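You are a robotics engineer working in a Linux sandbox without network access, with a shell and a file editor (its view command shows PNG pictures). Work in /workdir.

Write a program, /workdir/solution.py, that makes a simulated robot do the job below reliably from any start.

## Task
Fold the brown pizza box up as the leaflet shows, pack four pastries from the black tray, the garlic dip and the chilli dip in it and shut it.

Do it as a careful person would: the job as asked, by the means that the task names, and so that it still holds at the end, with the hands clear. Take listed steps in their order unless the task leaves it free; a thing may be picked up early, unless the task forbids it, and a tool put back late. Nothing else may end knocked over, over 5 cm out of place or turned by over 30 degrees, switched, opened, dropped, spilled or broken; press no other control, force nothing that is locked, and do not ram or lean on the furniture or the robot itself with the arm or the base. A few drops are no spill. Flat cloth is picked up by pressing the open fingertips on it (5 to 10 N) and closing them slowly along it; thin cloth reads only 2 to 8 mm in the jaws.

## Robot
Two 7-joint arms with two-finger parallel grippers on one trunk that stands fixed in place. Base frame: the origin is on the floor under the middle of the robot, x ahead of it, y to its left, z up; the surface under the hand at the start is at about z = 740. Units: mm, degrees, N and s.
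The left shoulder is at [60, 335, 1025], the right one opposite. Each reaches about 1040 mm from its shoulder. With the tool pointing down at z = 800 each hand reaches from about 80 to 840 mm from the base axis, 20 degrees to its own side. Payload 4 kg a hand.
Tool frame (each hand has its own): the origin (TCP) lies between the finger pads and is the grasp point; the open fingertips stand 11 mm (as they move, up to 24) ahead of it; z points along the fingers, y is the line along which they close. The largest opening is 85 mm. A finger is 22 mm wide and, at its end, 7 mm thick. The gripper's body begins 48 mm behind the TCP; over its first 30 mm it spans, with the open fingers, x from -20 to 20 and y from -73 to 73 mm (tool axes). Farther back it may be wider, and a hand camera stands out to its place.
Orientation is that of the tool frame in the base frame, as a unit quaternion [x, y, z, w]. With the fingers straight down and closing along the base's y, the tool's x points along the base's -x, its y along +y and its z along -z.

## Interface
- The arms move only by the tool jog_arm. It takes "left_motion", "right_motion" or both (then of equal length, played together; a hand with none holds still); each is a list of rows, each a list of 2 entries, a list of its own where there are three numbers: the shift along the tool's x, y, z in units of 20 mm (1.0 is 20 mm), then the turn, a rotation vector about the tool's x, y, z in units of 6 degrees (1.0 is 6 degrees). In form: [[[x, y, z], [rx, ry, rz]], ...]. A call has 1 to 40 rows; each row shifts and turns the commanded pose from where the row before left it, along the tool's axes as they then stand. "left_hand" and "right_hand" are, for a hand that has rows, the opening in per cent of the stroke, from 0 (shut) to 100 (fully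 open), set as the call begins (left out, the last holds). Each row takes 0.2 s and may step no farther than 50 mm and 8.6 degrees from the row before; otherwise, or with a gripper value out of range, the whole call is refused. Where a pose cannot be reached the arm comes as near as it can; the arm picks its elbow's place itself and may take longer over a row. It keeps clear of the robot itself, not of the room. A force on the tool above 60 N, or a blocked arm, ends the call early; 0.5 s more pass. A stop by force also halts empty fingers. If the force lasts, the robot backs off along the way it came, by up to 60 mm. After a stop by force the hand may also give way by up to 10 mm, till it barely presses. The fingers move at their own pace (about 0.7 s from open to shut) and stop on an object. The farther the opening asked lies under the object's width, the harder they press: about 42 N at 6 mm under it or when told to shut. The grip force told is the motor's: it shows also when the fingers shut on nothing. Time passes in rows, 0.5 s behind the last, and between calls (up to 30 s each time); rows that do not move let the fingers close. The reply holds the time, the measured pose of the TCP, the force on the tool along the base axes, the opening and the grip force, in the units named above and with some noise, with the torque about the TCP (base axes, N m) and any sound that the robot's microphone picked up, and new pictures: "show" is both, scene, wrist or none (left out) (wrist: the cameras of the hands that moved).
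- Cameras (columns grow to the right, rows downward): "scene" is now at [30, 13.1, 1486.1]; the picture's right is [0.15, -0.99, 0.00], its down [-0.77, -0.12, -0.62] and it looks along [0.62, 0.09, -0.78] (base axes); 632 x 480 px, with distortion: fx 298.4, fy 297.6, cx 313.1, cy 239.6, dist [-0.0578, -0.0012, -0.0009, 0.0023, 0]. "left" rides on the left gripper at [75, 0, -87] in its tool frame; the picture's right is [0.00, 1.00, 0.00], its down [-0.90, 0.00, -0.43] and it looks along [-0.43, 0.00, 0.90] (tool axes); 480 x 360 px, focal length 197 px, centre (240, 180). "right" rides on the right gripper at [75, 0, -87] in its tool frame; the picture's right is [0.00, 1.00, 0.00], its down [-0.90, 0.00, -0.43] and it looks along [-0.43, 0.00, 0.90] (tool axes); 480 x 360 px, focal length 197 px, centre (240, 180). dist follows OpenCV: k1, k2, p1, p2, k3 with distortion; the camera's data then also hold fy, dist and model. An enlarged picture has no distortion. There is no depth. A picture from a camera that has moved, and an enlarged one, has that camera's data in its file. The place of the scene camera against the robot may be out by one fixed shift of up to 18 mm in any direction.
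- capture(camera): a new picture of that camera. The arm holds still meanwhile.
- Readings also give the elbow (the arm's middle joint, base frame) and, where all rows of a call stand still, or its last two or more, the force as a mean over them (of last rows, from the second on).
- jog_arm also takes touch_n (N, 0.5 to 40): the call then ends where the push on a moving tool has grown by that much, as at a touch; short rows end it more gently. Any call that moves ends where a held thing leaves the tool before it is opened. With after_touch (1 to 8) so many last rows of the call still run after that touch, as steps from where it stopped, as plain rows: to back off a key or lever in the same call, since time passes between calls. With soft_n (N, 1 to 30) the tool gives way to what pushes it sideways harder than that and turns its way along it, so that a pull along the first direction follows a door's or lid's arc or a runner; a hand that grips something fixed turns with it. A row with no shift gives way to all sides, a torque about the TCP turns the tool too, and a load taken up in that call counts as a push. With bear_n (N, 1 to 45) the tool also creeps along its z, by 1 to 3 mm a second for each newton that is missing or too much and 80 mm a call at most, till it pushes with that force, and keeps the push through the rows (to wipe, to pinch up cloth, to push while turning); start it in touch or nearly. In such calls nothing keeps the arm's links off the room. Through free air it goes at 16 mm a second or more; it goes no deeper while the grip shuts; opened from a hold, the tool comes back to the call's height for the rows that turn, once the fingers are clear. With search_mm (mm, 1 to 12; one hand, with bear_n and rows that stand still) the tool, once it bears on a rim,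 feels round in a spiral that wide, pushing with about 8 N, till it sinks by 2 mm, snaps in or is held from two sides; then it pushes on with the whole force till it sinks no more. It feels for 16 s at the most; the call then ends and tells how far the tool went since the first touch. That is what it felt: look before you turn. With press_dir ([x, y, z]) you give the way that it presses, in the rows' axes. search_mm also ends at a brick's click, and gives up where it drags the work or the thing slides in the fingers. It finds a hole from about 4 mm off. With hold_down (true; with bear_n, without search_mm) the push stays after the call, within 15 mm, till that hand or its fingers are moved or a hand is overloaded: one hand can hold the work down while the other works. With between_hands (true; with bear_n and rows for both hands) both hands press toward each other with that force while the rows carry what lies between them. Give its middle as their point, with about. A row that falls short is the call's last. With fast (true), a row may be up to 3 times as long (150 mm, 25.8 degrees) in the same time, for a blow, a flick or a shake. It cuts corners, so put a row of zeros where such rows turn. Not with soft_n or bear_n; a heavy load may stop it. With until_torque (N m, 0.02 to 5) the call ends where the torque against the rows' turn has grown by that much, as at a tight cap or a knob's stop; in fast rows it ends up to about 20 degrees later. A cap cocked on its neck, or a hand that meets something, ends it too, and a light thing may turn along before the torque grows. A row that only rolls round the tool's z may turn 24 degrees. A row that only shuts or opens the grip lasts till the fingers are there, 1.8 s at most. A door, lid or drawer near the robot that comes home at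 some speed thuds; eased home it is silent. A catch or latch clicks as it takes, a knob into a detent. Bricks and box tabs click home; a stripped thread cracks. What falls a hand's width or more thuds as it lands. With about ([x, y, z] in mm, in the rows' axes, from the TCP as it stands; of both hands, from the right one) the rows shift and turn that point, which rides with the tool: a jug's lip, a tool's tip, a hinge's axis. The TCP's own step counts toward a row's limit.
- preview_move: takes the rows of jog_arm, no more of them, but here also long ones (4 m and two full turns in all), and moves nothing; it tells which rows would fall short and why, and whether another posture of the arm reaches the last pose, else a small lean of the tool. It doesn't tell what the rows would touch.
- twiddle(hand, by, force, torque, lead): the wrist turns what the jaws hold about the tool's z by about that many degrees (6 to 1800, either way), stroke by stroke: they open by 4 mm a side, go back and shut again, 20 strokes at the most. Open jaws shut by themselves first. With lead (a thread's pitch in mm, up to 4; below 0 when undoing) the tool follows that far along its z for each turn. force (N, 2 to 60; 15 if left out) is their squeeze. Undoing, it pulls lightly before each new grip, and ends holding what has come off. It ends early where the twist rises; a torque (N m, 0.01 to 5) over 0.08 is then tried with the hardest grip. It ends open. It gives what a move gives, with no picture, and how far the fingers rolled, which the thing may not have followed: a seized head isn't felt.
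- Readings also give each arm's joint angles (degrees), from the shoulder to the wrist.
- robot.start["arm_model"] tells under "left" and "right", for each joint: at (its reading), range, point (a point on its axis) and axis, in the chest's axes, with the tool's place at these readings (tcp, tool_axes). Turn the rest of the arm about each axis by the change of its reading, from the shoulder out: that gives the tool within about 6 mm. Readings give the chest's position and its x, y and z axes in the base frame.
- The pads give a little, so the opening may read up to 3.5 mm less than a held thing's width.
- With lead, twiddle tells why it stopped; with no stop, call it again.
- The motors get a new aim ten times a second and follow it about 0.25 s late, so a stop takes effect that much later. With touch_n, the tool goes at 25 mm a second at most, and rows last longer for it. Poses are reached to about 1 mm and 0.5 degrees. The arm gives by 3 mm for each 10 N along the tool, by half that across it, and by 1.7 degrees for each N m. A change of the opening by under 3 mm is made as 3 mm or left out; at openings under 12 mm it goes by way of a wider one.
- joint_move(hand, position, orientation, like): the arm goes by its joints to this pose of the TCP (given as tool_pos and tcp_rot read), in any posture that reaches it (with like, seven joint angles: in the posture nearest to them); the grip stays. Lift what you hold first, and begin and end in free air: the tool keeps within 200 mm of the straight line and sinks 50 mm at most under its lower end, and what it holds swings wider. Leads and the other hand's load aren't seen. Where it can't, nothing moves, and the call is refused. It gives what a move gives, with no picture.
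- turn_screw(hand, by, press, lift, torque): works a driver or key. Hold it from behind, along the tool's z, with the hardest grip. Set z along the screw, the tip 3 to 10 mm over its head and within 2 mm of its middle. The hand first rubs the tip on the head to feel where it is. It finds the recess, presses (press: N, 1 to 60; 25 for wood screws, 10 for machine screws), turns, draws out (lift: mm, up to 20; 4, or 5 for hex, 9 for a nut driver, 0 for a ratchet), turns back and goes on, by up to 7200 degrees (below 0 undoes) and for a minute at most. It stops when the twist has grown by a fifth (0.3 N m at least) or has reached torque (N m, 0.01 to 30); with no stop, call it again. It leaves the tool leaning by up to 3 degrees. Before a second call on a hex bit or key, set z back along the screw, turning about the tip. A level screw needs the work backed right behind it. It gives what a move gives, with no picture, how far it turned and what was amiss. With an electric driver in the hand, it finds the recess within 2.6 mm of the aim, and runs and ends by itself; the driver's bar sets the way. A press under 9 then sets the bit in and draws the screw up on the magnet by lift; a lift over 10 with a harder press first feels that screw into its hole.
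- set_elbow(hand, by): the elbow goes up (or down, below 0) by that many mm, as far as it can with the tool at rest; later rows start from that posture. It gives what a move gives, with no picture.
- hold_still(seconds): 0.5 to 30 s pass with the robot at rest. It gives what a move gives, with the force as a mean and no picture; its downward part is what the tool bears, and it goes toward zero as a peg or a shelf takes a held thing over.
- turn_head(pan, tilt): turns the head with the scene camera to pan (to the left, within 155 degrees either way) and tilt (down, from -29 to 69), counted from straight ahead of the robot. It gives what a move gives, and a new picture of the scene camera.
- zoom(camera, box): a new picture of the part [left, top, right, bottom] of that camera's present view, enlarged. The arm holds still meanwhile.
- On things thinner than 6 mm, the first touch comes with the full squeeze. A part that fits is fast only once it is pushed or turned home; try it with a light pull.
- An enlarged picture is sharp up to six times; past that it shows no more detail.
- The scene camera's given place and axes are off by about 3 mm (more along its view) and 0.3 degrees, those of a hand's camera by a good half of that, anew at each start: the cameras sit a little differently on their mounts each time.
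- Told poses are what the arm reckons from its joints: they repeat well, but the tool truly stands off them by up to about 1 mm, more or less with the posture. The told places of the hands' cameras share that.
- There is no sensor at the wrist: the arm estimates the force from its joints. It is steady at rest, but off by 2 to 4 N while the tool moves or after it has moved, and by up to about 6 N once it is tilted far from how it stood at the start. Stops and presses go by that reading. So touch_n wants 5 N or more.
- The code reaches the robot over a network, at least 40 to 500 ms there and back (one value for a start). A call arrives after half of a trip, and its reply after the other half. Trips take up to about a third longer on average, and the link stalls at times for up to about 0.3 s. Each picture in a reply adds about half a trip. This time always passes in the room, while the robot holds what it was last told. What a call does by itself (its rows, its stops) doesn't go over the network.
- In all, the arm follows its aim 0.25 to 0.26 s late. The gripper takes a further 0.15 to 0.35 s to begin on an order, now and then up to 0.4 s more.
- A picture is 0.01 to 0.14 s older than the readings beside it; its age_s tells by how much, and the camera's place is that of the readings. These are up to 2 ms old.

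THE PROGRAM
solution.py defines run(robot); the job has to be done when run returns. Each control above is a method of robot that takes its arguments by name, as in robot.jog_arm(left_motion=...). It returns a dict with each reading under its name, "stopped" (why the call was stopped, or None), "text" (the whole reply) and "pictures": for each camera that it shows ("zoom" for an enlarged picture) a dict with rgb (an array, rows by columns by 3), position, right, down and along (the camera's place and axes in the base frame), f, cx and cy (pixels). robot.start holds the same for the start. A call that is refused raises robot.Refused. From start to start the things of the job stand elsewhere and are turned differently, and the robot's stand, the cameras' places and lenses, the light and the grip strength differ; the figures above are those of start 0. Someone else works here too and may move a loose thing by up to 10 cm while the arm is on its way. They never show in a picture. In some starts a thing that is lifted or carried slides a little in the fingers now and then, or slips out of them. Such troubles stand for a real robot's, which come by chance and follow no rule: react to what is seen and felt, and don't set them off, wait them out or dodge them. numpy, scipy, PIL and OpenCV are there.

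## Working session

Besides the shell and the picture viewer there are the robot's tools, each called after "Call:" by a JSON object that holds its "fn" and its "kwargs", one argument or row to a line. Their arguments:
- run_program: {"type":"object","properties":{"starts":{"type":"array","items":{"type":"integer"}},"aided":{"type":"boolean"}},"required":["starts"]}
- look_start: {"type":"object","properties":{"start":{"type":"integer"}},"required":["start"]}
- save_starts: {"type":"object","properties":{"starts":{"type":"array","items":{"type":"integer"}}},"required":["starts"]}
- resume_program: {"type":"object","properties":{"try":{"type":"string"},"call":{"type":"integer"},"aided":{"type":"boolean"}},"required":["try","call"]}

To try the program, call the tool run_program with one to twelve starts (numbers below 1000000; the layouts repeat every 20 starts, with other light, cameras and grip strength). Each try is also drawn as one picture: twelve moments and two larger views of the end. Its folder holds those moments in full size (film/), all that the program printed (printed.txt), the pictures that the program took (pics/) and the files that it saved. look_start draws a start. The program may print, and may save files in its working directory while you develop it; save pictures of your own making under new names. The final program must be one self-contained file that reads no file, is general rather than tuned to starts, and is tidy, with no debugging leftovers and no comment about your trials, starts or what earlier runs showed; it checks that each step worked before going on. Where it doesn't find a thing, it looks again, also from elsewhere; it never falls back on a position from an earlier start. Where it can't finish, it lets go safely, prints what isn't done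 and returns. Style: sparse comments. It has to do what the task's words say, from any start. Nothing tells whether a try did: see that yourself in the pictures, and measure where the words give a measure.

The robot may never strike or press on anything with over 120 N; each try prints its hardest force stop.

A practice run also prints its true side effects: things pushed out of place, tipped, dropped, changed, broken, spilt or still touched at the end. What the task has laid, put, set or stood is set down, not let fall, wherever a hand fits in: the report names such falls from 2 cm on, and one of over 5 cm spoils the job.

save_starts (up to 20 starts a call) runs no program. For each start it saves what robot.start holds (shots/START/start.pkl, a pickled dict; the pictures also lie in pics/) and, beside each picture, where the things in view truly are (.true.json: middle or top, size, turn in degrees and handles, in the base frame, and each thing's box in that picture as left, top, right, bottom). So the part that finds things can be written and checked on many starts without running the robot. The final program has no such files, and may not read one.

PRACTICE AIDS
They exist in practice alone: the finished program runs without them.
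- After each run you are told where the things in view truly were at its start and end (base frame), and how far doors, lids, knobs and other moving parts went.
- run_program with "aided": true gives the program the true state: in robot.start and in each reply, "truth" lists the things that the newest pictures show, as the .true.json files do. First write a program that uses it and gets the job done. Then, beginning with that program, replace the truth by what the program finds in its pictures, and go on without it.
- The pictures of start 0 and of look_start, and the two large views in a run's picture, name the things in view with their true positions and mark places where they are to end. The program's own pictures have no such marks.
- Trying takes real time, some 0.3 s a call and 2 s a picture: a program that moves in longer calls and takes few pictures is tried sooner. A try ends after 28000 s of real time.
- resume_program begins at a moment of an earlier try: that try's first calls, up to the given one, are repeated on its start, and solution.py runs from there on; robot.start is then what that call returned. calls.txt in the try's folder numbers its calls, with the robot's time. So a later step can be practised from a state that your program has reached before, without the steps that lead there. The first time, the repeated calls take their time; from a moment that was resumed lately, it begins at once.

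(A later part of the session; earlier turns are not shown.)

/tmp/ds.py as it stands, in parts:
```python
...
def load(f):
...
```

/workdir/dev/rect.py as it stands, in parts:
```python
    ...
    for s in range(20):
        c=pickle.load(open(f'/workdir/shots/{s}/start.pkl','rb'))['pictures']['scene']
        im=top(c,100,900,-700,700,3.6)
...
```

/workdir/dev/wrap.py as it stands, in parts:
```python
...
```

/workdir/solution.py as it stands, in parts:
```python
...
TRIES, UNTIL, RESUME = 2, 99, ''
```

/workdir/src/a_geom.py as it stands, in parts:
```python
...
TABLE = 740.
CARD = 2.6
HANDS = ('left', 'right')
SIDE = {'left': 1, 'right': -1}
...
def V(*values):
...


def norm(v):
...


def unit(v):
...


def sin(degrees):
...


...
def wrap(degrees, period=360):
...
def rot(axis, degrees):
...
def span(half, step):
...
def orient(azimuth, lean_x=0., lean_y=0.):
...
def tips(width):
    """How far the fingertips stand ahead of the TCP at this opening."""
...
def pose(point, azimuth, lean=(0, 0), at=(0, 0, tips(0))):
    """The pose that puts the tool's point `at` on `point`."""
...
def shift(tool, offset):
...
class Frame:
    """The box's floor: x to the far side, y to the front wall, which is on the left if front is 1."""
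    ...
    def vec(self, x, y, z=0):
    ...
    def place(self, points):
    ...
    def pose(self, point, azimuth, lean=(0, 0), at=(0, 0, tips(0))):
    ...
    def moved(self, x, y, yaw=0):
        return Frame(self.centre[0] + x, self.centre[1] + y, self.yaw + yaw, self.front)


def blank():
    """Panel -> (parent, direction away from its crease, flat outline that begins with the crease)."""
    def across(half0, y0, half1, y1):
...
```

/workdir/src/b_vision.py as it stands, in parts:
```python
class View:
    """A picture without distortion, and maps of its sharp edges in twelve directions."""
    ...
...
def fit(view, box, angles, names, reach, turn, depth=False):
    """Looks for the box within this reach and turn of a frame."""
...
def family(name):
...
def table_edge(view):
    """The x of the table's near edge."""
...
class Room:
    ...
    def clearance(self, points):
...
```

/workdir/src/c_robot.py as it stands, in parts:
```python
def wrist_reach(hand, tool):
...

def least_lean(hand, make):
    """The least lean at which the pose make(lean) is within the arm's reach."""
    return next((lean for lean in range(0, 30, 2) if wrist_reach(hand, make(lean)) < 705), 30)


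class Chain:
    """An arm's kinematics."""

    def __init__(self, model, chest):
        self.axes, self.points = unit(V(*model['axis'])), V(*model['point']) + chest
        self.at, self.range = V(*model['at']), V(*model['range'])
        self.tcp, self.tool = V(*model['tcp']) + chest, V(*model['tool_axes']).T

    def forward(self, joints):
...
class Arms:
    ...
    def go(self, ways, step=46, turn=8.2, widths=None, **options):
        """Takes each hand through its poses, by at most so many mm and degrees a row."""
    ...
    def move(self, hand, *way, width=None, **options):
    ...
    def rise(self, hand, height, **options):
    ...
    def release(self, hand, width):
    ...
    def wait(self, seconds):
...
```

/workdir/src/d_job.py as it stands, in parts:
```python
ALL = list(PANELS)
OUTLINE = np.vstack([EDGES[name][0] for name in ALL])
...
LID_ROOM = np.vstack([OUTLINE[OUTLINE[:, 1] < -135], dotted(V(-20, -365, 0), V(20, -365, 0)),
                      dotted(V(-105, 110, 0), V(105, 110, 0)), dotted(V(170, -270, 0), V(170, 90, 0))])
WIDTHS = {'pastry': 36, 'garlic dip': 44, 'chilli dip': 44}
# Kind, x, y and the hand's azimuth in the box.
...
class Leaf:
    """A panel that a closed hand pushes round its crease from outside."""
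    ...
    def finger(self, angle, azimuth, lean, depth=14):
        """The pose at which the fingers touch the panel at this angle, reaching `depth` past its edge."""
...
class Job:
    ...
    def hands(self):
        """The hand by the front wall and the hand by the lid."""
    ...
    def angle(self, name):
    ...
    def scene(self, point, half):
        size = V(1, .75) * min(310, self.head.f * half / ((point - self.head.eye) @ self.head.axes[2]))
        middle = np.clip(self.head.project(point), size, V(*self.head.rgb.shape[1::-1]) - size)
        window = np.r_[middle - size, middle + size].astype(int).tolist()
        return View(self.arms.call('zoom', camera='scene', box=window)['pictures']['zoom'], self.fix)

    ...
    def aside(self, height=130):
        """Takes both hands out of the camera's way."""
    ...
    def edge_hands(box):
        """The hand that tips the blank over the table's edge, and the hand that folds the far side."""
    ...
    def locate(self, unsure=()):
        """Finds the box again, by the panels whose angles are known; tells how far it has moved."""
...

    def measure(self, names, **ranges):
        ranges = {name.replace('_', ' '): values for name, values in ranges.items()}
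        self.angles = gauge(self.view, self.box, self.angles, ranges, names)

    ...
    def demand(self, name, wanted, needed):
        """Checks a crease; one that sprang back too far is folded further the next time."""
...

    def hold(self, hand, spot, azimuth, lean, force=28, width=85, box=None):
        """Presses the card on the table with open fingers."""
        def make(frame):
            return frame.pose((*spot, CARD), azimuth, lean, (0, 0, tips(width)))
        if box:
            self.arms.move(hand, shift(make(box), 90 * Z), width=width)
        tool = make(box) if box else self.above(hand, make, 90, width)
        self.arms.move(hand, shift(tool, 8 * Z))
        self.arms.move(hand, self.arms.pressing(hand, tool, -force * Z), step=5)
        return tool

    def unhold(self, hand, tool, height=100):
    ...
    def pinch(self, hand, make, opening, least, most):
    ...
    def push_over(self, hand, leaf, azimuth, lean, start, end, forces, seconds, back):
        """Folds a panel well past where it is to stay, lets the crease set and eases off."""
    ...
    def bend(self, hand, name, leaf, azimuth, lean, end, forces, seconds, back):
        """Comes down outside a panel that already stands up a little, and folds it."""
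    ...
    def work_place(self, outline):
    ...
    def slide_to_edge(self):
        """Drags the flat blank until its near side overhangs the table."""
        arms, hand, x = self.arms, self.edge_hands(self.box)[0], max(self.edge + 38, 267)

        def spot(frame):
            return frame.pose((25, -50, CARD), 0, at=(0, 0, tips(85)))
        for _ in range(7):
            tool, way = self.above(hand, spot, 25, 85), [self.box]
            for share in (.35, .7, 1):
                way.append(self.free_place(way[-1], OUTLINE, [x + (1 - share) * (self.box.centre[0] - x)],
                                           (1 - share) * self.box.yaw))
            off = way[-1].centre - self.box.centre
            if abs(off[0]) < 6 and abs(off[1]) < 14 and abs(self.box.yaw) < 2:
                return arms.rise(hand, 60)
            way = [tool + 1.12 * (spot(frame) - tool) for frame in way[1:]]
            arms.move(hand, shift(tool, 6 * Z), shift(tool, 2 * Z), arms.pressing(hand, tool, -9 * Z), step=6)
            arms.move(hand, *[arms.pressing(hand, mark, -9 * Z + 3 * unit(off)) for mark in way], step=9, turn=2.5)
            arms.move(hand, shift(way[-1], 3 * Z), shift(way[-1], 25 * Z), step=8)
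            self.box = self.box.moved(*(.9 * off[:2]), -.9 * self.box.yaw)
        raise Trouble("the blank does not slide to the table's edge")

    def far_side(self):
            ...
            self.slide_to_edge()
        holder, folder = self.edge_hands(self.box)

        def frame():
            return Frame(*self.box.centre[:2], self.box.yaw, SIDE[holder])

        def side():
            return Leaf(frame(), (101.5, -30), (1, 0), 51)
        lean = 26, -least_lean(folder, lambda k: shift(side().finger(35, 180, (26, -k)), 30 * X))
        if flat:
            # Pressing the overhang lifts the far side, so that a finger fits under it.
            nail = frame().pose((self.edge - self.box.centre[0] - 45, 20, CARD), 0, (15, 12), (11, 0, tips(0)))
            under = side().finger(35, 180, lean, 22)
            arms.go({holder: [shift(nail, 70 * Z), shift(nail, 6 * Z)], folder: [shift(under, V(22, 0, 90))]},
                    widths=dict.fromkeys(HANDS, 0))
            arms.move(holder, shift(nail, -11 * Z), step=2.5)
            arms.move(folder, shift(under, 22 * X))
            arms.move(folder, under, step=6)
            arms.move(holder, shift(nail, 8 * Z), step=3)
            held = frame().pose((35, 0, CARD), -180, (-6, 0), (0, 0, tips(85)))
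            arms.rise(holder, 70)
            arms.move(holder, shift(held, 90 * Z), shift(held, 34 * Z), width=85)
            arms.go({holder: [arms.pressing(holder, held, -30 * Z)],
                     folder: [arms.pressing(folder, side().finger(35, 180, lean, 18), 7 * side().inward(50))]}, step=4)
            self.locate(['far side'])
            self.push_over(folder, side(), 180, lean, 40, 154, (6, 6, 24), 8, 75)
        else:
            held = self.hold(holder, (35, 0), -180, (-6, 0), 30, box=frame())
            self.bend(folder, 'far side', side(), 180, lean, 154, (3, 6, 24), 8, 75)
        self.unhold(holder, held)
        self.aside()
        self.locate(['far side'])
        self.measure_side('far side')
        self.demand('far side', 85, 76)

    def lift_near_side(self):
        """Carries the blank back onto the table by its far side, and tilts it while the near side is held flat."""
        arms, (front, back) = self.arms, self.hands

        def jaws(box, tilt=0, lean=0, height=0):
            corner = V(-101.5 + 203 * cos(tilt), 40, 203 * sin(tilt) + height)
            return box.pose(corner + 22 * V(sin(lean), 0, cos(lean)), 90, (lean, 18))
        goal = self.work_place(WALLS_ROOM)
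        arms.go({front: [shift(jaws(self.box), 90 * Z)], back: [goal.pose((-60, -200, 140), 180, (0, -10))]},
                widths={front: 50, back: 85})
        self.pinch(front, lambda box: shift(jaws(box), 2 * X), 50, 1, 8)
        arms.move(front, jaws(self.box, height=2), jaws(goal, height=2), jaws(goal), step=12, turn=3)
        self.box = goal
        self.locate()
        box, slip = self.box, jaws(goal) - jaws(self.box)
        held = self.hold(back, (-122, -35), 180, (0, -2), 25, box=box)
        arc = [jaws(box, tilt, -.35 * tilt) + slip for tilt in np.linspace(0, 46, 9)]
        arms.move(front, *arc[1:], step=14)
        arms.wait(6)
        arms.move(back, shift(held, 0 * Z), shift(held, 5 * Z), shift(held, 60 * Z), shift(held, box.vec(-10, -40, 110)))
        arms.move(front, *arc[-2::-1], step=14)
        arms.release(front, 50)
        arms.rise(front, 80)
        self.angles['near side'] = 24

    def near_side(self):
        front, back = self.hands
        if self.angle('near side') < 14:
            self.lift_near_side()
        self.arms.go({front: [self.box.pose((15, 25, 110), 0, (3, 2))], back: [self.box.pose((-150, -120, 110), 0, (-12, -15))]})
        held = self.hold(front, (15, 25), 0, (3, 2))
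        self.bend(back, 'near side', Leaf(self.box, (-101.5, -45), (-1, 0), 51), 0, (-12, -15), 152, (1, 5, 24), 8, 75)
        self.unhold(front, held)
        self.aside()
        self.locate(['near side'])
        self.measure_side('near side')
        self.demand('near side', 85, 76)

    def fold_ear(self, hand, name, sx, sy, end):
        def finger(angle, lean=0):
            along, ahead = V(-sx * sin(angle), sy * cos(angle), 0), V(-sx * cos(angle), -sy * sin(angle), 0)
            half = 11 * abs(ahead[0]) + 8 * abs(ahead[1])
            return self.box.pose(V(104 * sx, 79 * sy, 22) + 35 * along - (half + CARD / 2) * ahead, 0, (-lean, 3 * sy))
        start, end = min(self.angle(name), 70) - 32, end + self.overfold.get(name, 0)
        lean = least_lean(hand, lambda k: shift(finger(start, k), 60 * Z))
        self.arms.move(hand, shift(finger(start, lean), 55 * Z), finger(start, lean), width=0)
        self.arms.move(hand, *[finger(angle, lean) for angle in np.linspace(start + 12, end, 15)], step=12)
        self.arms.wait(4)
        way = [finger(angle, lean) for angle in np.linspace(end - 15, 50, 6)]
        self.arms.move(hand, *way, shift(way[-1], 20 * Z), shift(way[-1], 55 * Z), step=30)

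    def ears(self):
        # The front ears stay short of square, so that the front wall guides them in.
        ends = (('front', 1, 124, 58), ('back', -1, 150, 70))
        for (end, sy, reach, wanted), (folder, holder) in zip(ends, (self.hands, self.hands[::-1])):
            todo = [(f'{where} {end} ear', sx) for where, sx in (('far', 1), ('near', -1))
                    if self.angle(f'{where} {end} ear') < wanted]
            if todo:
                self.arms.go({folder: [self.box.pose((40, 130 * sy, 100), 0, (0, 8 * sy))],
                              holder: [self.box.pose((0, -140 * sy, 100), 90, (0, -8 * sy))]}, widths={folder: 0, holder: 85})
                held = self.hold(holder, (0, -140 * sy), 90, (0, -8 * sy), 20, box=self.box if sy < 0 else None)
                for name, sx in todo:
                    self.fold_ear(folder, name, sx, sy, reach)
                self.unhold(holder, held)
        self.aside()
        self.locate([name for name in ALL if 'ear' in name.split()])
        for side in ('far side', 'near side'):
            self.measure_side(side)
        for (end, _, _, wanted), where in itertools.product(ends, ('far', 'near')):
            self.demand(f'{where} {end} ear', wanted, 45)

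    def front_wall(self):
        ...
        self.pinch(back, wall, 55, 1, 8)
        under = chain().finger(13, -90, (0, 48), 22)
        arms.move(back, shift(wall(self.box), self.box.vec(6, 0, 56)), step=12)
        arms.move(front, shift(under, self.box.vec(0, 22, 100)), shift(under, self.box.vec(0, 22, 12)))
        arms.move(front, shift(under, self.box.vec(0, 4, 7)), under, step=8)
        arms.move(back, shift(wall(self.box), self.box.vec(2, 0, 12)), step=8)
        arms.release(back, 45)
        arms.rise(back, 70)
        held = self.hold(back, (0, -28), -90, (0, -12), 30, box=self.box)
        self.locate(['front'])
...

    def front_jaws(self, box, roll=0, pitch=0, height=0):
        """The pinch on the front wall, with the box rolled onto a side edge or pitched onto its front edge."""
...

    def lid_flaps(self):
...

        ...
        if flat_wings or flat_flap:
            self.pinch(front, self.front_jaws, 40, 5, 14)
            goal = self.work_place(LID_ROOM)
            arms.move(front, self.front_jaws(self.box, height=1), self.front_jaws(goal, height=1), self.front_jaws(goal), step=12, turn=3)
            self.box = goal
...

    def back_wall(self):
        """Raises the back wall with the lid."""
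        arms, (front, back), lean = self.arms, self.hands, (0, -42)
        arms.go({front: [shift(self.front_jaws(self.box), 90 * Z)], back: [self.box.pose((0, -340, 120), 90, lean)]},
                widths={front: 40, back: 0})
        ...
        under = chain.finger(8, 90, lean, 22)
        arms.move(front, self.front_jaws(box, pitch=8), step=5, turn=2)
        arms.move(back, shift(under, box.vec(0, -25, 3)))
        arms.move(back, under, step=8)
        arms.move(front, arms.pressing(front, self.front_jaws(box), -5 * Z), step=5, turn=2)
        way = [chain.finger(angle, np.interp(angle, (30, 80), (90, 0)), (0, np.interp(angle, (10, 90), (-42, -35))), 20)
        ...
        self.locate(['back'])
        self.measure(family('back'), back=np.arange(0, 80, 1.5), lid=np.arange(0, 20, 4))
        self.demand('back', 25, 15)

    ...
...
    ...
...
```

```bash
            turn -= 180 * SIDE[hand] * ((azimuth + turn) * SIDE[hand] > 125)
            towards = unit(V(60, 335 * SIDE[hand]) - thing[:2])
            return pose((*thing[:2], TABLE + 8 + 30 * sin(lean)), azimuth + turn, lean * towards, (0, 0, tips(width)))
        for _ in range(3):
            tool = jaws(least_lean(hand, lambda lean: shift(jaws(lean), 50 * Z)))
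            self.travel(hand, shift(tool, 48 * Z), width=width + 18, show='wrist')
            seen = self.outside(kind, self.wrist_view(hand), thing[0] + span(130, 1.), thing[1] + span(130, 1.))
            if not seen:
                raise Trouble(f'the {kind} is not where it was seen')
            before, thing = thing, min(seen, key=lambda other: norm(other[:2] - thing[:2]))
            if norm(thing[:2] - before[:2]) < 12:
                break
        tool = jaws(least_lean(hand, lambda lean: shift(jaws(lean), 50 * Z)))
        arms.move(hand, shift(tool, 32 * Z), tool, step=10)
        for under in (3, 6, 9):
            arms.grip(hand, width - under, 2)
            if arms.squeeze(hand) > 2:
                arms.taken_at[hand] = tool[2]
                return thing, tool
        raise Trouble(f'the {kind} is not between the fingers')

    def travel(self, hand, tool, **options):
        """Goes to a pose over the box's walls, and over its raised lid where that is in the way."""
        lid = np.vstack([PANELS[name][2] @ R.T + t for name, (R, t) in folded(self.angles).items() if name in family('lid')])
        start = self.arms.aim[hand]
        marks = np.linspace(start, tool, 13)
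        places = self.box.local(marks[:, :3])
        by_lid = (abs(places[:, 0]) < 210) & (places[:, 1] < -60) & (places[:, 1] > lid[:, 1].min() - 110)
        by_walls = (abs(places[:, :2]) < (190, 170)).all(1)
        floor = TABLE + np.where(by_lid, lid[:, 2].max() + 42, np.where(by_walls, 92, 0))
        floor = np.max([floor, np.r_[floor[1:], 0], np.r_[0, floor[:-1]]], 0)
        marks[:, 2] = np.maximum(marks[:, 2], floor)
        self.arms.move(hand, *marks, tool, **options)

    def pack(self, slot):
        kind, x, y, azimuth = slot
        arms, thing = self.arms, self.seek(kind)
        hand = HANDS[int(thing[1] < self.box.centre[1] - 80 * self.box.front)]
        other = HANDS[hand == 'left']
        if abs(arms.aim[other][1] - self.box.centre[1]) < 200:
            self.travel(other, np.r_[self.box.centre + V(0, 400 * SIDE[other], 150), arms.aim[other][3], 0, 0])
        thing, tool = self.take(hand, kind, thing, self.box.yaw + self.box.front * azimuth)

        def over_slot(box):
            target = box.yaw + box.front * azimuth
            turn = target - tool[3] + (wrap(tool[3] - thing[2], 180) if kind == 'pastry' else 0)
            offset = rot(Z, turn) @ (tool[:3] - V(*thing[:2], TABLE + 1))
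            return np.r_[box.point(x, y) + offset, tool[3] + turn, rot(Z, turn)[:2, :2] @ tool[4:]]
        arms.rise(hand, 36, step=12)
        self.travel(hand, shift(over_slot(self.box), 66 * Z), step=35)
        place = self.above(hand, over_slot, 66, None, ['back'])
        if arms.squeeze(hand) < .7:
            raise Trouble(f'the {kind} has slipped out')
        arms.move(hand, shift(place, 55 * Z), shift(place, 10 * Z), shift(place, 3 * Z), place, step=14)
        arms.release(hand, WIDTHS[kind] + 7)
        arms.move(hand, shift(place, 25 * Z), shift(place, 70 * Z), step=20, show='wrist')
        spot = self.box.point(x, y)
        if not any(norm(seen[:2] - spot[:2]) < 16
                   for seen in find(kind, self.wrist_view(hand), spot[0] + span(70, 1.), spot[1] + span(70, 1.))):
            raise Trouble(f'the {kind} is not in its place in the box')
        self.packed.append(slot)

    def shut(self):
        """One hand closes the lid and backs the box; the other stops the box in front, then tucks the flap in."""
        arms, (front, back) = self.arms, self.hands

        def jaws(y, z, lean):
            return self.box.pose((0, y, z), 0, (0, -lean), (0, -42.5, tips(85)))

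        def pushing(angle):
            radius, off = np.interp(angle, (0, 30, 63), (75, 70, 60)), np.interp(angle, (0, 42), (6, 1.3))
            return jaws(-81.5 + radius * sin(angle) - off * cos(angle), 52.3 + radius * cos(angle) + off * sin(angle), 48)

        def embracing(angle):
            lean = 90 - angle + np.degrees(np.arcsin((1.3 + 34.3 * sin(angle) - 2 * cos(angle)) / 85))
            return jaws(-83.5 + 85 * cos(lean), 18 + 85 * sin(lean), lean)

        def nail(y, z, lean=18):
            return self.box.pose((0, y, z), 90, (0, lean), (-11, 0, tips(0)))
        self.travel(back, np.r_[self.box.point(0, -400, 160), self.box.yaw, 0, 0], width=85)
        self.travel(front, nail(109, 115, 30), width=0)
        arms.move(back, shift(pushing(0), self.box.vec(0, -230, 20)))
        self.locate(['back'])
        arms.move(front, nail(109, 115, 30), nail(99, 35, 30))
        arms.move(front, nail(84, 35, 30), step=6)
        arms.move(back, shift(pushing(0), self.box.vec(0, -140, 0)))
        arms.move(back, *[pushing(angle) for angle in np.linspace(0, 56, 8)], embracing(63), embracing(67), step=12)
        arms.move(front, nail(112, 45, 30), nail(118, 105, 25), step=12)
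        arms.move(front, nail(95, 105), nail(75, 92), nail(58, 84), step=6)
        arms.go({front: [nail(59, 73), nail(61, 62)], back: [embracing(74), embracing(82)]}, step=4, turn=2)
        arms.move(back, embracing(86), step=4, turn=2)
        arms.move(front, nail(85, 66), step=5)
        arms.move(front, nail(120, 130))
        arms.move(back, embracing(90), arms.pressing(back, embracing(90), -10 * Z), step=3, turn=2)
        arms.move(back, shift(embracing(90), self.box.vec(0, -6, 6)), shift(embracing(90), self.box.vec(0, -20, 30)), step=5)
        arms.rise(back, 80)
        self.angles.update({'back': 90, 'lid': 90, 'flap': 88, 'far back ear': 90, 'near back ear': 90})
        self.aside(160)
        self.locate(['lid'])
        self.measure(family('lid'), lid=np.arange(10, 100.))
        self.demand('lid', 86, 86)

    def steps(self):
        return [('find the blank', self.survey), ('fold the far side', self.far_side), ('fold the near side', self.near_side),
                ('fold the ears', self.ears), ('fold the front wall', self.front_wall), ('lock the tabs', self.lock_front),
                ("fold the lid's wings and flap", self.lid_flaps), ('raise the back wall', self.back_wall),
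                *[(f'pack a {slot[0]}', lambda slot=slot: self.pack(slot)) for slot in SLOTS], ('shut the lid', self.shut)]

    def attempt(self, step, tries=3):
        """Does a step, again if need be; gives what went wrong in the end, or None."""
        for number in range(tries):
            self.last_try = number == tries - 1
            try:
                return step()
            except (Trouble, self.arms.robot.Refused) as trouble:
                problem = str(trouble)
                self.arms.let_go()
        return problem


def run(robot):
    job = Job(robot)
    steps = job.steps()
    for done, (name, step) in enumerate(steps):
        problem = job.attempt(step)
        if problem:
            print(f"Could not {name}: {problem}. Not done: {'; '.join(name for name, _ in steps[done:])}.")
            return
    print('The box is folded, packed and shut.')
E
python3 - <<'E'
p='/workdir/src/b_vision.py'; s=open(p).read()
s=s.replace("""        if fix is not None:
            self.eye, self.axes = fix[0] @ self.eye + fix[1], self.axes @ fix[0].T
        self.maps = {}
""","""        self.maps = {}
        if fix is not None:
            self.correct(fix)

    def correct(self, fix):
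        self.eye, self.axes = fix[0] @ self.eye + fix[1], self.axes @ fix[0].T
""")
open(p,'w').write(s)
E
cat > dev/wrap.py <<'E'


import pickle, traceback, os
np.set_printoptions(precision=1, suppress=True, linewidth=200)
NM = dict(Rs='near side', Ls='far side', Rfe='near front ear', Lfe='far front ear', Rbe='near back ear', Lbe='far back ear', fw='front', wt='rim', iw='inner', bw='back', lid='lid', flap='flap', Rw='near wing', Lw='far wing')
TN = dict(Rs='right side', Ls='left side', Rfe='right front ear', Lfe='left front ear', Rbe='right back ear', Lbe='left back ear', fw='front wall', wt='wall top', iw='inner wall', bw='back wall', lid='lid', flap='lid flap', Rw='right lid wing', Lw='left lid wing')
N = [0]; LOGF = open('log.txt', 'w')
def log(*a): print(*a, file=LOGF, flush=True)
def where(): return '>'.join(f'{f.name}:{f.lineno}' for f in traceback.extract_stack() if f.name in Job.__dict__ and f.name not in ('attempt', 'steps'))
_call = Arms.call
def call(self, control, **kw):
    r = _call(self, control, **kw); N[0] += 1
    extra = ' | '.join(l for l in r['text'].split('\n') if l.strip() and not l.startswith(('t:', 'left_', 'right_', 'chest', 'head', 'left joints allow', 'right joints allow')))[:240]
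    hs = [h for h in HANDS if h + '_motion' in kw]
    log(f"#{N[0]} t={self.read['t']:.0f} {control} {where()}", *[f"{h[0]} p={self.aim[h]} lag={(self.measured(h) - self.aim[h])[:3]} F={V(*self.read[h + '_force'])} w={self.width(h)} g={self.squeeze(h)}" for h in hs], '>> ' + extra if extra and control != 'zoom' else '')
    return r
Arms.call = call
def truth(job):
    T = {t['name'].replace('brown pizza box', '').strip(): t for t in job.arms.read.get('truth') or []}
    if '' not in T: return ''
    b = T['']; flip = (lambda k: {'R': 'L', 'L': 'R'}.get(k[0], k[0]) + k[1:]) if job.box.front < 0 else (lambda k: k)
    return f"err={(job.box.centre - b['centre'])[:2]},{wrap(job.box.yaw - b['yaw'], 180):.1f} tilt={b['tilt']} " + ' '.join(f"{k}={T[TN[flip(k)]]['now']:.0f}" for k in NM if TN[flip(k)] in T and abs(T[TN[flip(k)]]['now']) > 2)
_locate = Job.locate
def locate(self, unsure=()):
    m = _locate(self, unsure)
    log(f"   LOC {self.box.centre[:2]},{self.box.yaw:.1f} moved={m:.0f} score={match(self.view, self.box, self.angles, ALL):.2f}", truth(self)); return m
Job.locate = locate
def attempt(self, step, tries=3):
    def logged():
        try: step()
        except (Trouble, self.arms.robot.Refused) as e:
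            tb = [f'{f.name}:{f.lineno}' for f in traceback.extract_tb(e.__traceback__)][1:]
            print(f'TROUBLE #{N[0]}', str(e)[:150], tb[:3]); log('TROUBLE', e, tb); raise
        finally:
            if self.box: log('   EST', ' '.join(f'{k}={self.angles[v]:.0f}' for k, v in NM.items() if v in self.angles), 'clicks', self.arms.clicks, 'edge', self.edge)
    return _attempt(self, logged, TRIES)
_attempt = Job.attempt; Job.attempt = attempt
KEEP = ('head', 'fix', 'box', 'edge', 'room', 'angles', 'overfold', 'packed')
def freeze(v): return (type(v).__name__, v.__dict__) if isinstance(v, (View, Frame, Room)) else (None, v)
def thaw(k, v):
    if not k: return v
    o = object.__new__(globals()[k]); o.__dict__.update(v); return o
def run(robot):
    first = 0
    if RESUME:
        robot.start['arm_model'] = pickle.load(open(RESUME, 'rb'))['model']
        if 'left_tool_pos' not in robot.start: robot.start.update(robot.hold_still(seconds=.5))
    job = Job(robot)
    if RESUME:
        S = pickle.load(open(RESUME, 'rb')); first = S['step']; N[0] = S['n']; job.arms.aim = S['aim']; job.arms.clicks = S['clicks']
        for k in KEEP: setattr(job, k, thaw(*S[k]))
    for i, (name, step) in enumerate(job.steps()):
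        if i < first: continue
        if i >= UNTIL: return
        pickle.dump(dict({k: freeze(getattr(job, k)) for k in KEEP}, step=i, n=N[0], aim=job.arms.aim, clicks=job.arms.clicks, model=robot.start['arm_model']), open(f'state{i}.pkl', 'wb'))
        log(f'=== {i} {name} from call {N[0]}')
        problem = job.attempt(step)
        if problem: print('FAILED', name, problem); return
    print('DONE', job.arms.read['t'])
E
cat > mk.sh <<'E'
#!/bin/bash
# mk.sh final | mk.sh dev TRIES UNTIL [state.pkl]
cd /workdir; cat src/a_geom.py src/b_vision.py src/c_robot.py src/d_job.py > solution.py
if [ "$1" != final ]; then cat dev/wrap.py >> solution.py; echo "TRIES, UNTIL, RESUME = ${2:-3}, ${3:-99}, '$4'" >> solution.py; fi
python3 -m py_compile solution.py
E
./mk.sh dev 2; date
```

```text
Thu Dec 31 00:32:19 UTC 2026
```

```bash
cd /workdir
cat > dev/dry.py <<'E'
import pickle,glob,json,sys,traceback,collections
exec(''.join(open(f'/workdir/src/{n}.py').read() for n in('a_geom','b_vision','c_robot','d_job')))
np.set_printoptions(precision=0,suppress=True)
def hand_points(P, w):
    R = orient(*P[3:]); a = tips(w); S = []
    for g in (-1, 1):
        S += [(0, g * (w / 2 + 4), a - d, 10) for d in (8, 22, 36)] + [(0, g * (w / 4 + 18), -28, 16), (0, g * (46 + w / 8), -62, 19), (0, g * 25, -62, 20)]
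    S += [(0, 0, -z, 42) for z in (100, 130)] + [(0, 0, -z, 47) for z in (165, 200, 240, 280, 310)] + [(75, 0, -90, 18), (55, -25, -165, 26), (55, 25, -165, 26)]
    S = np.array(S, float)
    return P[:3] + S[:, :3] @ R.T, S[:, 3]
src=''.join(open(f'/workdir/src/{n}.py').read() for n in('a_geom','b_vision','c_robot','d_job')).split('\n')
def where(): 
    f=[f for f in traceback.extract_stack() if f.name in Job.__dict__ and f.name not in('attempt','steps')]
    return '>'.join(f'{x.name}:{x.lineno}' for x in f)
W=collections.defaultdict(dict)
def note(kind,value,limit,s):
    if value<limit: k=(kind,where()); W[k][s]=min(W[k].get(s,1e9),round(value))
class Refused(Exception): pass
for s in map(int,sys.argv[1:] or range(20)):
    d=pickle.load(open(f'/workdir/shots/{s}/start.pkl','rb')); c=dict(d['pictures']['scene']); j=json.load(open(glob.glob(f'/workdir/shots/{s}/**/*scene.json',recursive=True)[0]))
    K=V((c['f'],0,c['cx']),(0,j.get('fy',c['f']),c['cy']),(0,0,1)); K2=K.copy(); K2[1,1]=c['f']; c['rgb']=cv2.undistort(c['rgb'],K,V(*j['dist']),None,K2); v=View(c)
    T={}
    for f in glob.glob(f'/workdir/shots/{s}/**/*.true.json',recursive=True):
        e=json.load(open(f)); e=e if isinstance(e,list) else e.get('things',e)
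        for t in e: T[t['name']+str(t.get('centre')) if t['name']=='pastry' else t['name']]=t
    b=T['brown pizza box']; fr=1 if abs(b['yaw'])>90 else -1; B=Frame(*b['centre'][:2],wrap(b['yaw']+180*(fr>0)),fr)
    seen=fit(v,B,{},ALL,25,2)[0]; v.correct((np.eye(3),B.centre-seen.centre))
    goods=[(t['name'],V(*t['centre'][:2],t['yaw']*(t['name']=='pastry'))) for t in T.values() if t['name'] in WIDTHS]
    class R: start=d; Refused=Refused
    job=Job(R); A=job.arms; job.box=B; job.edge=table_edge(v)
    edge=job.edge; P=np.stack(np.meshgrid(np.arange(edge-192,edge+600,2.5),span(650,2.5),indexing='ij'),-1); m=np.zeros(P.shape[:2],np.uint8)
    ps=V(*[g[1] for g in goods if g[0]=='pastry']); ds=V(*[g[1] for g in goods if g[0]!='pastry'])
    for pts,size in((ps,(150,65)),(ds,(100,55))):
        u=unit(np.linalg.svd(pts[:,:2]-pts[:,:2].mean(0))[2][0]); q=P-pts[:,:2].mean(0); m|=((abs(q@u)<size[0])&(abs(q@V(-u[1],u[0]))<size[1]))
    foot=edge+375; m|=(P[...,0]>foot)&(abs(P[...,1]-B.centre[1]+40)<260)
    room=object.__new__(Room); room.corner=P[0,0]; room.free=(cv2.distanceTransform(1-m,cv2.DIST_L2,5)-cv2.distanceTransform(m,cv2.DIST_L2,5))*2.5; job.room=room
    wd=dict.fromkeys(HANDS,85.); TT=[0]
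    def swing(h,t): A.aim[h]=t
    A.swing=swing; A.sync=lambda h:None; A.measured=lambda h:A.aim[h]; A.pressing=lambda h,t,f:t; A.squeeze=lambda h:3; A.width=lambda h:(3 if wd[h]<1 and not job.angle('inner') and 'front_wall' not in where() or 'pinch' in where() and not job.angle('inner') else 9.5 if wd[h]<1 else wd[h])
    rows=collections.defaultdict(list)
    def row(h,t): A.aim[h]=t; rows[h].append(t); return 0
    A.row=row
    def call(control,**kw):
        TT[0]+=kw.get('seconds',.8); A.clicks=2
        for h in HANDS:
            if h+'_hand' in kw: wd[h]=kw[h+'_hand']*.85
        n=max([len(r) for r in rows.values()]+[0]); TT[0]+=.2*n
        for i in range(n):
            Ps={h:rows[h][i] if rows[h] else A.aim[h] for h in HANDS}; pts={h:hand_points(Ps[h],wd[h]) for h in HANDS}
            (p,r),(q,t)=pts.values(); note('hands',(norm(p[:,None]-q)-r[:,None]-t).min(),8,s)
            for h in HANDS:
                if not rows[h]: continue
                p,r=pts[h]; w=wrist_reach(h,Ps[h]); note('far '+h,718-w,0,s); note('close '+h,w-255,0,s)
                note('az '+h,min(135-Ps[h][3]*SIDE[h],205+Ps[h][3]*SIDE[h]),0,s)
                note('robot',(p[:,0]-r-134)[p[:,2]-r<900].min(initial=99),5,s)
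                k=(p[:,2]-r<TABLE+223)&(abs(p[:,1]-B.centre[1]+40)<260+r); note('leaflet',((foot+(p[:,2]-TABLE)*.6-p[:,0])*.857-r)[k].min(initial=99),8,s)
                low=p[:,2]-r<TABLE+12
                if low.any() and 'pack' not in where(): note('tray',min(room.clearance(x[None])-y for x,y in zip(p[low],r[low])),0,s)
                if 'pack' not in where(): note('goods',min((np.maximum(norm(p[:,:2]-g[1][:2])-30,p[:,2]-TABLE-29)-r).min() for g in goods) if not job.packed else 99,3,s)
        rows.clear(); return dict(text='',stopped=None)
    A.call=call
    job.locate=lambda unsure=():(note('room',room.clearance(job.box.place(OUTLINE[OUTLINE[:,1]<(85 if job.angle('inner') else 999)])),0,s) if not job.angle('back') else 0) or 0
    def ms(side): job.angles[side]=90; job.angles.update({e:(85 if 'ears' in where() else -25) for e in family(side)[1:]})
    job.measure_side=ms; job.demand=lambda *a:None; job.measure=lambda *a,**k:None
    def gauge(view,box,angles,ranges,names): return {**angles,**{n:57 if n=='flap' else 90 for n in ranges}}
    left=list(goods); cur=[0]
    def seek(kind):
        i=min((i for i,g in enumerate(left) if g[0]==kind),key=lambda i:norm(left[i][1][:2]-job.box.centre[:2])); cur[0]=left.pop(i)[1]; return cur[0]
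    job.seek=seek; job.outside=lambda *a:[cur[0]]; job.wrist_view=lambda h:None
    def find(kind,view,xs,ys): return [V(xs.mean(),ys.mean(),0)]
    for h in HANDS: A.aim[h]=V(min(B.centre[0],560),B.centre[1]-70+130*SIDE[h],1050,-180*SIDE[h]*(h==job.edge_hands(B)[1]),0,0)
    out=[]
    for name,step in job.steps()[1:]:
        t0=TT[0]; step(); out.append(f'{TT[0]-t0:.0f}'+(f'{job.box.centre[:2]}' if 'side' in name or 'wings' in name else ''))
    print(s,'edge',edge,' '.join(out),'total',round(TT[0]))
for (kind,w),v in sorted(W.items()): print(kind,w,'n',len(v),sorted(v.items(),key=lambda x:x[1])[:3])
E
time python3 dev/dry.py 2>&1 | tail -120 | cut -c1-200
```

```text
0 edge 349.0 57[389. 121.] 67[501. 121.] 68 46 12 114[501. 121.] 34 21 18 18 21 23 21 39 total 560
1 edge 249.0 58[289. -43.] 68[437. -35.] 68 46 12 114[431. -35.] 34 18 18 18 18 23 21 39 total 556
2 edge 299.0 56[338. -27.] 68[481. -19.] 68 46 12 114[463. -19.] 34 18 18 18 18 24 21 39 total 555
3 edge 301.0 56[340.  93.] 68[477.  93.] 68 46 12 114[477.  93.] 34 18 18 18 18 26 21 39 total 556
4 edge 250.0 55[289.  90.] 67[402.  90.] 68 46 12 115[432. 134.] 34 18 21 23 23 23 23 39 total 568
5 edge 350.0 57[389. 106.] 67[502. 106.] 68 46 12 114[502. 106.] 34 18 18 18 18 26 21 39 total 557
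6 edge 351.0 57[390.  15.] 67[503.  15.] 68 46 12 114[503.  19.] 34 18 18 18 18 26 21 39 total 557
7 edge 351.0 57[391. 150.] 67[503. 146.] 68 46 12 114[503. 146.] 34 18 21 18 18 23 23 39 total 560
8 edge 299.0 56[338.  86.] 68[487.  94.] 68 46 12 114[481.  98.] 34 21 18 18 18 24 21 39 total 557
9 edge 201.0 56[268. 114.] 67[389. 130.] 68 46 12 114[383. 130.] 34 18 18 18 18 24 23 39 total 556
10 edge 301.0 57[340.  45.] 68[483.  45.] 68 46 12 114[477.  57.] 34 18 21 18 18 23 23 39 total 560
11 edge 394.0 57[433. -33.] 67[546. -33.] 68 46 12 114[546. -25.] 34 18 21 18 18 23 23 39 total 559
12 edge 350.0 56[389.  86.] 67[502.  86.] 68 46 12 114[502. 118.] 34 18 18 18 18 23 23 39 total 556
13 edge 301.0 56[340. -55.] 68[477. -55.] 68 46 12 114[477. -43.] 34 18 18 18 18 26 21 39 total 556
14 edge 299.0 58[339. -49.] 68[481. -49.] 68 46 12 114[481. -33.] 34 18 18 18 18 24 23 39 total 559
15 edge 350.0 56[389. -27.] 67[502. -19.] 68 46 12 114[502. -19.] 34 18 18 18 18 24 23 39 total 557
16 edge 400.0 56[439.  49.] 67[552.  49.] 68 46 12 114[552.  49.] 34 18 18 18 18 23 23 39 total 556
17 edge 350.0 55[389. -62.] 67[502. -62.] 68 46 12 114[502. -62.] 34 18 21 18 21 23 21 39 total 558
18 edge 251.0 57[291. -78.] 68[439. -78.] 68 46 12 114[433. -78.] 34 22 23 23 25 25 18 41 total 577
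19 edge 350.0 57[390.   7.] 67[502.  -1.] 68 46 12 114[502.  19.] 34 18 18 18 18 26 21 39 total 557
close left ears:854>fold_ear:837 n 1 [(9, -30)]
close left ears:854>fold_ear:838 n 2 [(9, -32), (4, -2)]
close left lid_flaps:950 n 2 [(9, -59), (4, -28)]
close left lid_flaps:953 n 2 [(9, -46), (4, -14)]
close left lid_flaps:973>bend:719 n 1 [(18, -100)]
close left lid_flaps:973>bend:720>push_over:708 n 1 [(18, -95)]
close left lid_flaps:973>bend:720>push_over:713 n 1 [(18, -68)]
close left lid_flaps:975>aside:604 n 1 [(18, -18)]
close right lid_flaps:973>bend:719 n 17 [(9, -117), (1, -93), (4, -77)]
close right lid_flaps:973>bend:720>push_over:708 n 17 [(9, -113), (1, -88), (4, -72)]
close right lid_flaps:973>bend:720>push_over:713 n 11 [(9, -90), (1, -62), (4, -48)]
close right lid_flaps:975>aside:604 n 3 [(9, -43), (1, -9), (4, -5)]
close right near_side:821 n 2 [(1, -23), (13, -1)]
close right near_side:823>bend:719 n 4 [(1, -34), (13, -20), (14, -13)]
close right near_side:823>bend:720>push_over:708 n 3 [(1, -30), (13, -16), (14, -9)]
far left lid_flaps:950 n 3 [(11, -36), (16, -17), (17, -11)]
far left lid_flaps:953 n 2 [(11, -19), (16, 0)]
far right lid_flaps:973>bend:719 n 2 [(16, -8), (11, -4)]
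goods front_wall:881 n 1 [(4, 1)]
goods front_wall:887 n 1 [(4, 1)]
hands far_side:757>slide_to_edge:740>above:678 n 10 [(7, -3), (10, -3), (16, -3)]
hands far_side:757>slide_to_edge:748 n 10 [(7, -1), (8, -1), (9, -1)]
hands far_side:757>slide_to_edge:749 n 6 [(7, 3), (8, 6), (9, 6)]
hands far_side:782>push_over:708 n 18 [(0, -15), (1, -15), (2, -15)]
hands far_side:782>push_over:713 n 18 [(0, -13), (1, -13), (2, -13)]
hands front_wall:895 n 20 [(0, 5), (1, 5), (2, 5)]
hands front_wall:896>unhold:695 n 20 [(0, 7), (1, 7), (2, 7)]
robot far_side:770 n 1 [(9, 1)]
robot far_side:772 n 1 [(9, 1)]
robot far_side:775 n 1 [(9, 1)]
robot far_side:777 n 1 [(9, 1)]
robot lid_flaps:973>bend:719 n 1 [(9, 5)]
robot near_side:823>bend:719 n 1 [(9, -2)]
robot near_side:823>bend:720>push_over:708 n 1 [(9, 4)]
room far_side:757>slide_to_edge:740>above:679 n 3 [(14, -22), (0, -15), (7, -5)]
real	0m23.417s
user	0m23.343s
sys	0m0.208s
```

```bash
cd /workdir && python3 - <<'E'
p='/workdir/src/c_robot.py'; s=open(p).read()
s=s[:s.index('def least_lean')]+'''def easiest(hand, options, poses):
    """The first option for which all poses(option) are within the arm's reach, else the one that comes nearest."""
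    return min(options, key=lambda option: max(max(268 - reach, reach - 705, 0)
                                               for reach in (wrist_reach(hand, tool) for tool in poses(option))))


'''+s[s.index('class Chain'):]
open(p,'w').write(s)
p='/workdir/src/d_job.py'; s=open(p).read()
def rep(a,b,n=1):
    global s
    assert s.count(a)>=1,a
    s=s.replace(a,b)
rep("WIDTHS = {","LEANS = sorted(range(-24, 25, 2), key=abs)\nWIDTHS = {")
rep("lean = 26, -least_lean(folder, lambda k: shift(side().finger(35, 180, (26, -k)), 30 * X))",
    "lean = easiest(folder, [(26, -k) for k in range(14, 40, 2)], lambda lean: [shift(side().finger(35, 180, lean), 30 * X)])")
rep("""        arms, hand, x = self.arms, self.edge_hands(self.box)[0], max(self.edge + 38, 267)
""","""        arms, (hand, other), x = self.arms, self.edge_hands(self.box), max(self.edge + 38, 267)
""")
rep("""        for _ in range(7):
            tool, way""","""        arms.go({hand: [shift(spot(self.box), 80 * Z)],
                 other: [np.r_[self.box.centre + V(30, 330 * SIDE[other], 170), 180 * SIDE[hand], 0, 0]]})
        for _ in range(7):
            tool, way""")
rep("""    def near_side(self):
        front, back = self.hands
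""","""    def near_side(self):
""")
a=s.index("        self.arms.go({front: [self.box.pose((15, 25, 110)"); b=s.index("        self.aside()",a)
s=s[:a]+"""        holder, folder = HANDS[::1 if self.box.centre[1] > 0 else -1]

        def side():
            return Leaf(self.box.facing(SIDE[holder]), (-101.5, -45), (-1, 0), 51)
        lean = easiest(folder, [(-12, -k) for k in (15, 10, 5)], lambda lean: [shift(side().finger(20, 0, lean), -12 * X)])
        self.arms.go({holder: [side().box.pose((15, 25, 110), 0, (3, 2))], folder: [shift(side().finger(20, 0, lean), 100 * Z)]})
        self.locate(['near side'])
        held = self.hold(holder, side().box, (15, 25), 0, (3, 2))
        self.bend(folder, 'near side', side(), 0, lean, 152, (1, 5, 24), 8, 75)
        self.unhold(holder, held)
"""+s[b:]
a=s.index("    def hold(self"); b=s.index("        self.arms.move(hand, shift(tool, 8 * Z))")
s=s[:a]+'''    def hold(self, hand, box, spot, azimuth, lean, force=28, width=85):
        """Presses the card on the table with open fingers."""
        tool = box.pose((*spot, CARD), azimuth, lean, (0, 0, tips(width)))
        self.arms.move(hand, shift(tool, 90 * Z), width=width)
'''+s[b:]
rep("""        def frame():
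            return Frame(*self.box.centre[:2], self.box.yaw, SIDE[holder])

        def side():
            return Leaf(frame(), (101.5, -30), (1, 0), 51)""","""        def side():
            return Leaf(self.box.facing(SIDE[holder]), (101.5, -30), (1, 0), 51)""")
rep("nail = frame().pose","nail = side().box.pose"); rep("held = frame().pose","held = side().box.pose")
rep("self.hold(holder, (35, 0), -180, (-6, 0), 30, box=frame())","self.hold(holder, side().box, (35, 0), -180, (-6, 0), 30)")
rep("self.hold(back, (-122, -35), 180, (0, -2), 25, box=box)","self.hold(back, box, (-122, -35), 180, (0, -2), 25)")
rep("0, (-lean, 3 * sy))","0, (lean, 3 * sy))")
rep("lean = least_lean(hand, lambda k: shift(finger(start, k), 60 * Z))","lean = easiest(hand, LEANS, lambda lean: [finger(start, lean), finger(0, lean), shift(finger(start, lean), 55 * Z)])")
rep("                held = self.hold(holder, (0, -140 * sy), 90, (0, -8 * sy), 20, box=self.box if sy < 0 else None)",
    "                self.locate()\n                held = self.hold(holder, self.box, (0, -140 * sy), 90, (0, -8 * sy), 20)")
rep("""                    self.fold_ear(folder, name, sx, sy, reach)
""","""                    self.fold_ear(folder, name, sx, sy, reach)
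                    self.angles[name] = .57 * reach
""")
rep("self.hold(back, (0, -28), -90, (0, -12), 30, box=self.box)","self.hold(back, self.box, (0, -30), -90, (0, -13), 30)")
a=s.index("    def front_jaws"); b=s.index("    def back_wall")
s=s[:a]+'''    def take_front(self, lean=0):
        """Pinches the front wall and, if the lid needs room, moves the box. Gives the grip's pose for any tilt of the box."""
        arms, hand = self.arms, self.hands[0]
        self.pinch(hand, lambda box: box.pose((0, 78, 16), 0, (lean, 0)), 40, 5, 14)
        goal = self.work_place(LID_ROOM)
        if norm(goal.centre - self.box.centre) + 3 * abs(self.box.yaw) > 18:
            arms.move(hand, *[box.pose((0, 78, z), 0, (lean, 0)) for box, z in ((self.box, 17), (goal, 17), (goal, 16))], step=12, turn=3)
            self.box = goal
            self.locate()
        box, start = self.box, arms.aim[hand]

        def jaws(roll=0, pitch=0):
            edge = V(102.8 * np.sign(roll), 0, 0)
            point = edge + rot(Y, roll) @ (V(0, 78, 16) - edge)
            point = V(0, 83, 0) + rot(X, -pitch) @ (point - V(0, 83, 0))
            return start + box.pose(point, 0, (lean + roll, pitch)) - box.pose((0, 78, 16), 0, (lean, 0))
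        return jaws

    def lift_wing(self, name, sx):
        """Rolls the box onto a wing that is held flat, so that the wing stays up a little."""
        arms, (front, back), azimuth = self.arms, self.hands, 90 + 90 * sx
        lean = easiest(front, [k - 18 * sx for k in LEANS[:11]], lambda lean: [
            self.box.pose((0, 78, 16), 0, (lean, 0)), self.box.pose((36 * sx, 78, 80), 0, (lean + 42 * sx, 0))])
        arms.go({front: [self.box.pose((0, 78, 100), 0, (lean, 0))], back: [self.box.pose((60 * sx, -300, 130), azimuth)]},
                widths={front: 40, back: 45})
        jaws = self.take_front(lean)
        lean = easiest(back, LEANS, lambda lean: [self.box.pose((119 * sx, -228, 0), azimuth, (lean, -2))])
        held = self.hold(back, self.box, (119 * sx, -228), azimuth, (lean, -2), 22, 45)
        arc = [jaws(roll * sx) for roll in np.linspace(0, 42, 7)]
        arms.move(front, *arc[1:], step=12, turn=5)
        arms.wait(5)
        arms.move(back, held, shift(held, 5 * Z), shift(held, 50 * Z), shift(held, 120 * Z))
        arms.move(front, *arc[-2::-1], step=12, turn=5)
        arms.release(front, 40)
        arms.rise(front, 80)
        self.angles[name] = 21

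    def wing(self, name, sx):
        if self.angle(name) < 12:
            self.lift_wing(name, sx)
        holder, folder = self.hands[::sx]
        spot, y = ((0, -170), -245) if sx > 0 else ((10, -272), -202)

        def wing():
            return Leaf(self.box, (97 * sx, y), (sx, 0), 42)
        azimuth, lean = 90 + 90 * sx, (12 * sx, -20 * sx)
        self.arms.go({holder: [self.box.pose((*spot, 110), 90, (0, 10 * sx))], folder: [shift(wing().finger(20, azimuth, lean), 90 * Z)]},
                     widths={holder: 85, folder: 0})
        self.locate([name])
        held = self.hold(holder, self.box, spot, 90, (0, 10 * sx), 32)
        self.bend(folder, name, wing(), azimuth, lean, 158, (1, 8, 9), 8, 60)
        self.unhold(holder, held)
        self.aside()
        self.locate([name])
        self.measure([name], {name: np.arange(0, 112.)})
        self.demand(name, 88, 78)

    def flap(self):
        """Creases the lid's flap short of square: pressing on the front wall, it keeps the lid shut."""
        arms, (front, back), lean, flat = self.arms, self.hands, (0, -42), self.angle('flap') < 14

        def flap():
            return Leaf(self.box, (0, -286), (0, -1), 42)
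        if flat:
            arms.go({front: [self.box.pose((0, 78, 100), 0)], back: [self.box.pose((0, -350, 110), 90, lean)]}, widths={front: 40, back: 0})
            jaws = self.take_front()
            under = flap().finger(32, 90, lean, 20)
            arms.move(front, jaws(pitch=7), step=5, turn=2)
            arms.move(back, shift(under, self.box.vec(0, -22, 60)), shift(under, self.box.vec(0, -22, 3)))
            arms.move(back, under, step=8)
            arms.move(front, jaws(pitch=3), step=5, turn=2)
            arms.release(front, 40)
            arms.rise(front, 90)
        held = self.hold(front, self.box, (0, -190), 90, (0, 10), 34)
        self.locate(['flap'])
        if flat:
            self.push_over(back, flap(), 90, lean, 35, 102, (7, 9, 10), 1, 40)
        else:
            self.bend(back, 'flap', flap(), 90, lean, 102, (7, 9, 10), 1, 40)
        self.unhold(front, held)
        self.aside()
        self.locate(['flap'])
        self.measure(['flap'], {'flap': np.arange(0, 112.)})
        self.demand('flap', 46, 35)

'''+s[b:]
rep("""        arms.go({front: [shift(self.front_jaws(self.box), 90 * Z)], back""","""        arms.go({front: [self.box.pose((0, 78, 100), 0)], back""")
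rep("""        self.pinch(front, self.front_jaws, 40, 5, 14)
        box = self.box
""","""        jaws, box = self.take_front(), self.box
""")
rep("self.front_jaws(box, pitch=8)","jaws(pitch=8)"); rep("self.front_jaws(box), -5","jaws(), -5")
rep("""    def measure(self, names, **ranges):
        ranges = {name.replace('_', ' '): values for name, values in ranges.items()}
""","""    def measure(self, names, ranges):
""")
rep("back=np.arange(0, 80, 1.5), lid=np.arange(0, 20, 4))","{'back': np.arange(0, 80, 1.5), 'lid': np.arange(0, 20, 4)})")
rep("lid=np.arange(10, 100.))","{'lid': np.arange(10, 100.)})")
rep("jaws(least_lean(hand, lambda lean: shift(jaws(lean), 50 * Z)))","jaws(easiest(hand, LEANS, lambda lean: [jaws(lean), shift(jaws(lean), 50 * Z)]))")
rep("30 * sin(lean))","30 * sin(abs(lean)))")
rep("""("fold the lid's wings and flap", self.lid_flaps), ""","""('fold the near wing', lambda: self.wing('near wing', -1)), ('fold the far wing', lambda: self.wing('far wing', 1)),
                ('fold the flap', self.flap), """)
open(p,'w').write(s)
p='/workdir/src/a_geom.py'; s=open(p).read()
rep("""self.yaw + yaw, self.front)
""","""self.yaw + yaw, self.front)

    def facing(self, front):
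        return Frame(*self.centre[:2], self.yaw, front)
""")
open(p,'w').write(s)
p='/workdir/dev/dry.py'; s=open(p).read()
rep("job.measure=lambda *a,**k:None","job.measure=lambda names,r:job.angles.update({n:{'flap':57,'back':45,'lid':8}.get(n,90) for n in r})")
rep("'wings' in name","'flap' in name")
open(p,'w').write(s)
E
python3 dev/dry.py 2>&1 | tail -n +18 | cut -c1-170
```

```text
17 edge 350.0 57[389. -62.] 66[502. -62.] 68 46 12 53 55 34[502. -62.] 34 18 21 18 21 23 21 39 total 586
18 edge 251.0 59[291. -78.] 68[439. -78.] 68 46 12 53 55 34[439. -78.] 34 22 23 23 25 25 18 41 total 606
19 edge 350.0 58[390.   7.] 66[502.  -1.] 68 46 12 54 55 34[502.  19.] 34 18 18 18 18 26 21 39 total 586
far right wing:982>bend:720 n 2 [(16, -9), (11, -5)]
goods front_wall:888 n 1 [(4, 1)]
goods front_wall:894 n 1 [(4, 1)]
hands near_side:825 n 8 [(1, -16), (2, -16), (11, -16)]
robot far_side:770 n 1 [(9, 1)]
robot far_side:772 n 1 [(9, 1)]
robot far_side:775 n 1 [(9, 1)]
robot far_side:777 n 1 [(9, 1)]
robot near_side:828>bend:720 n 1 [(9, -2)]
robot near_side:828>bend:721>push_over:709 n 1 [(9, 4)]
room far_side:760>slide_to_edge:743>above:683 n 3 [(14, -22), (0, -15), (7, -5)]
```

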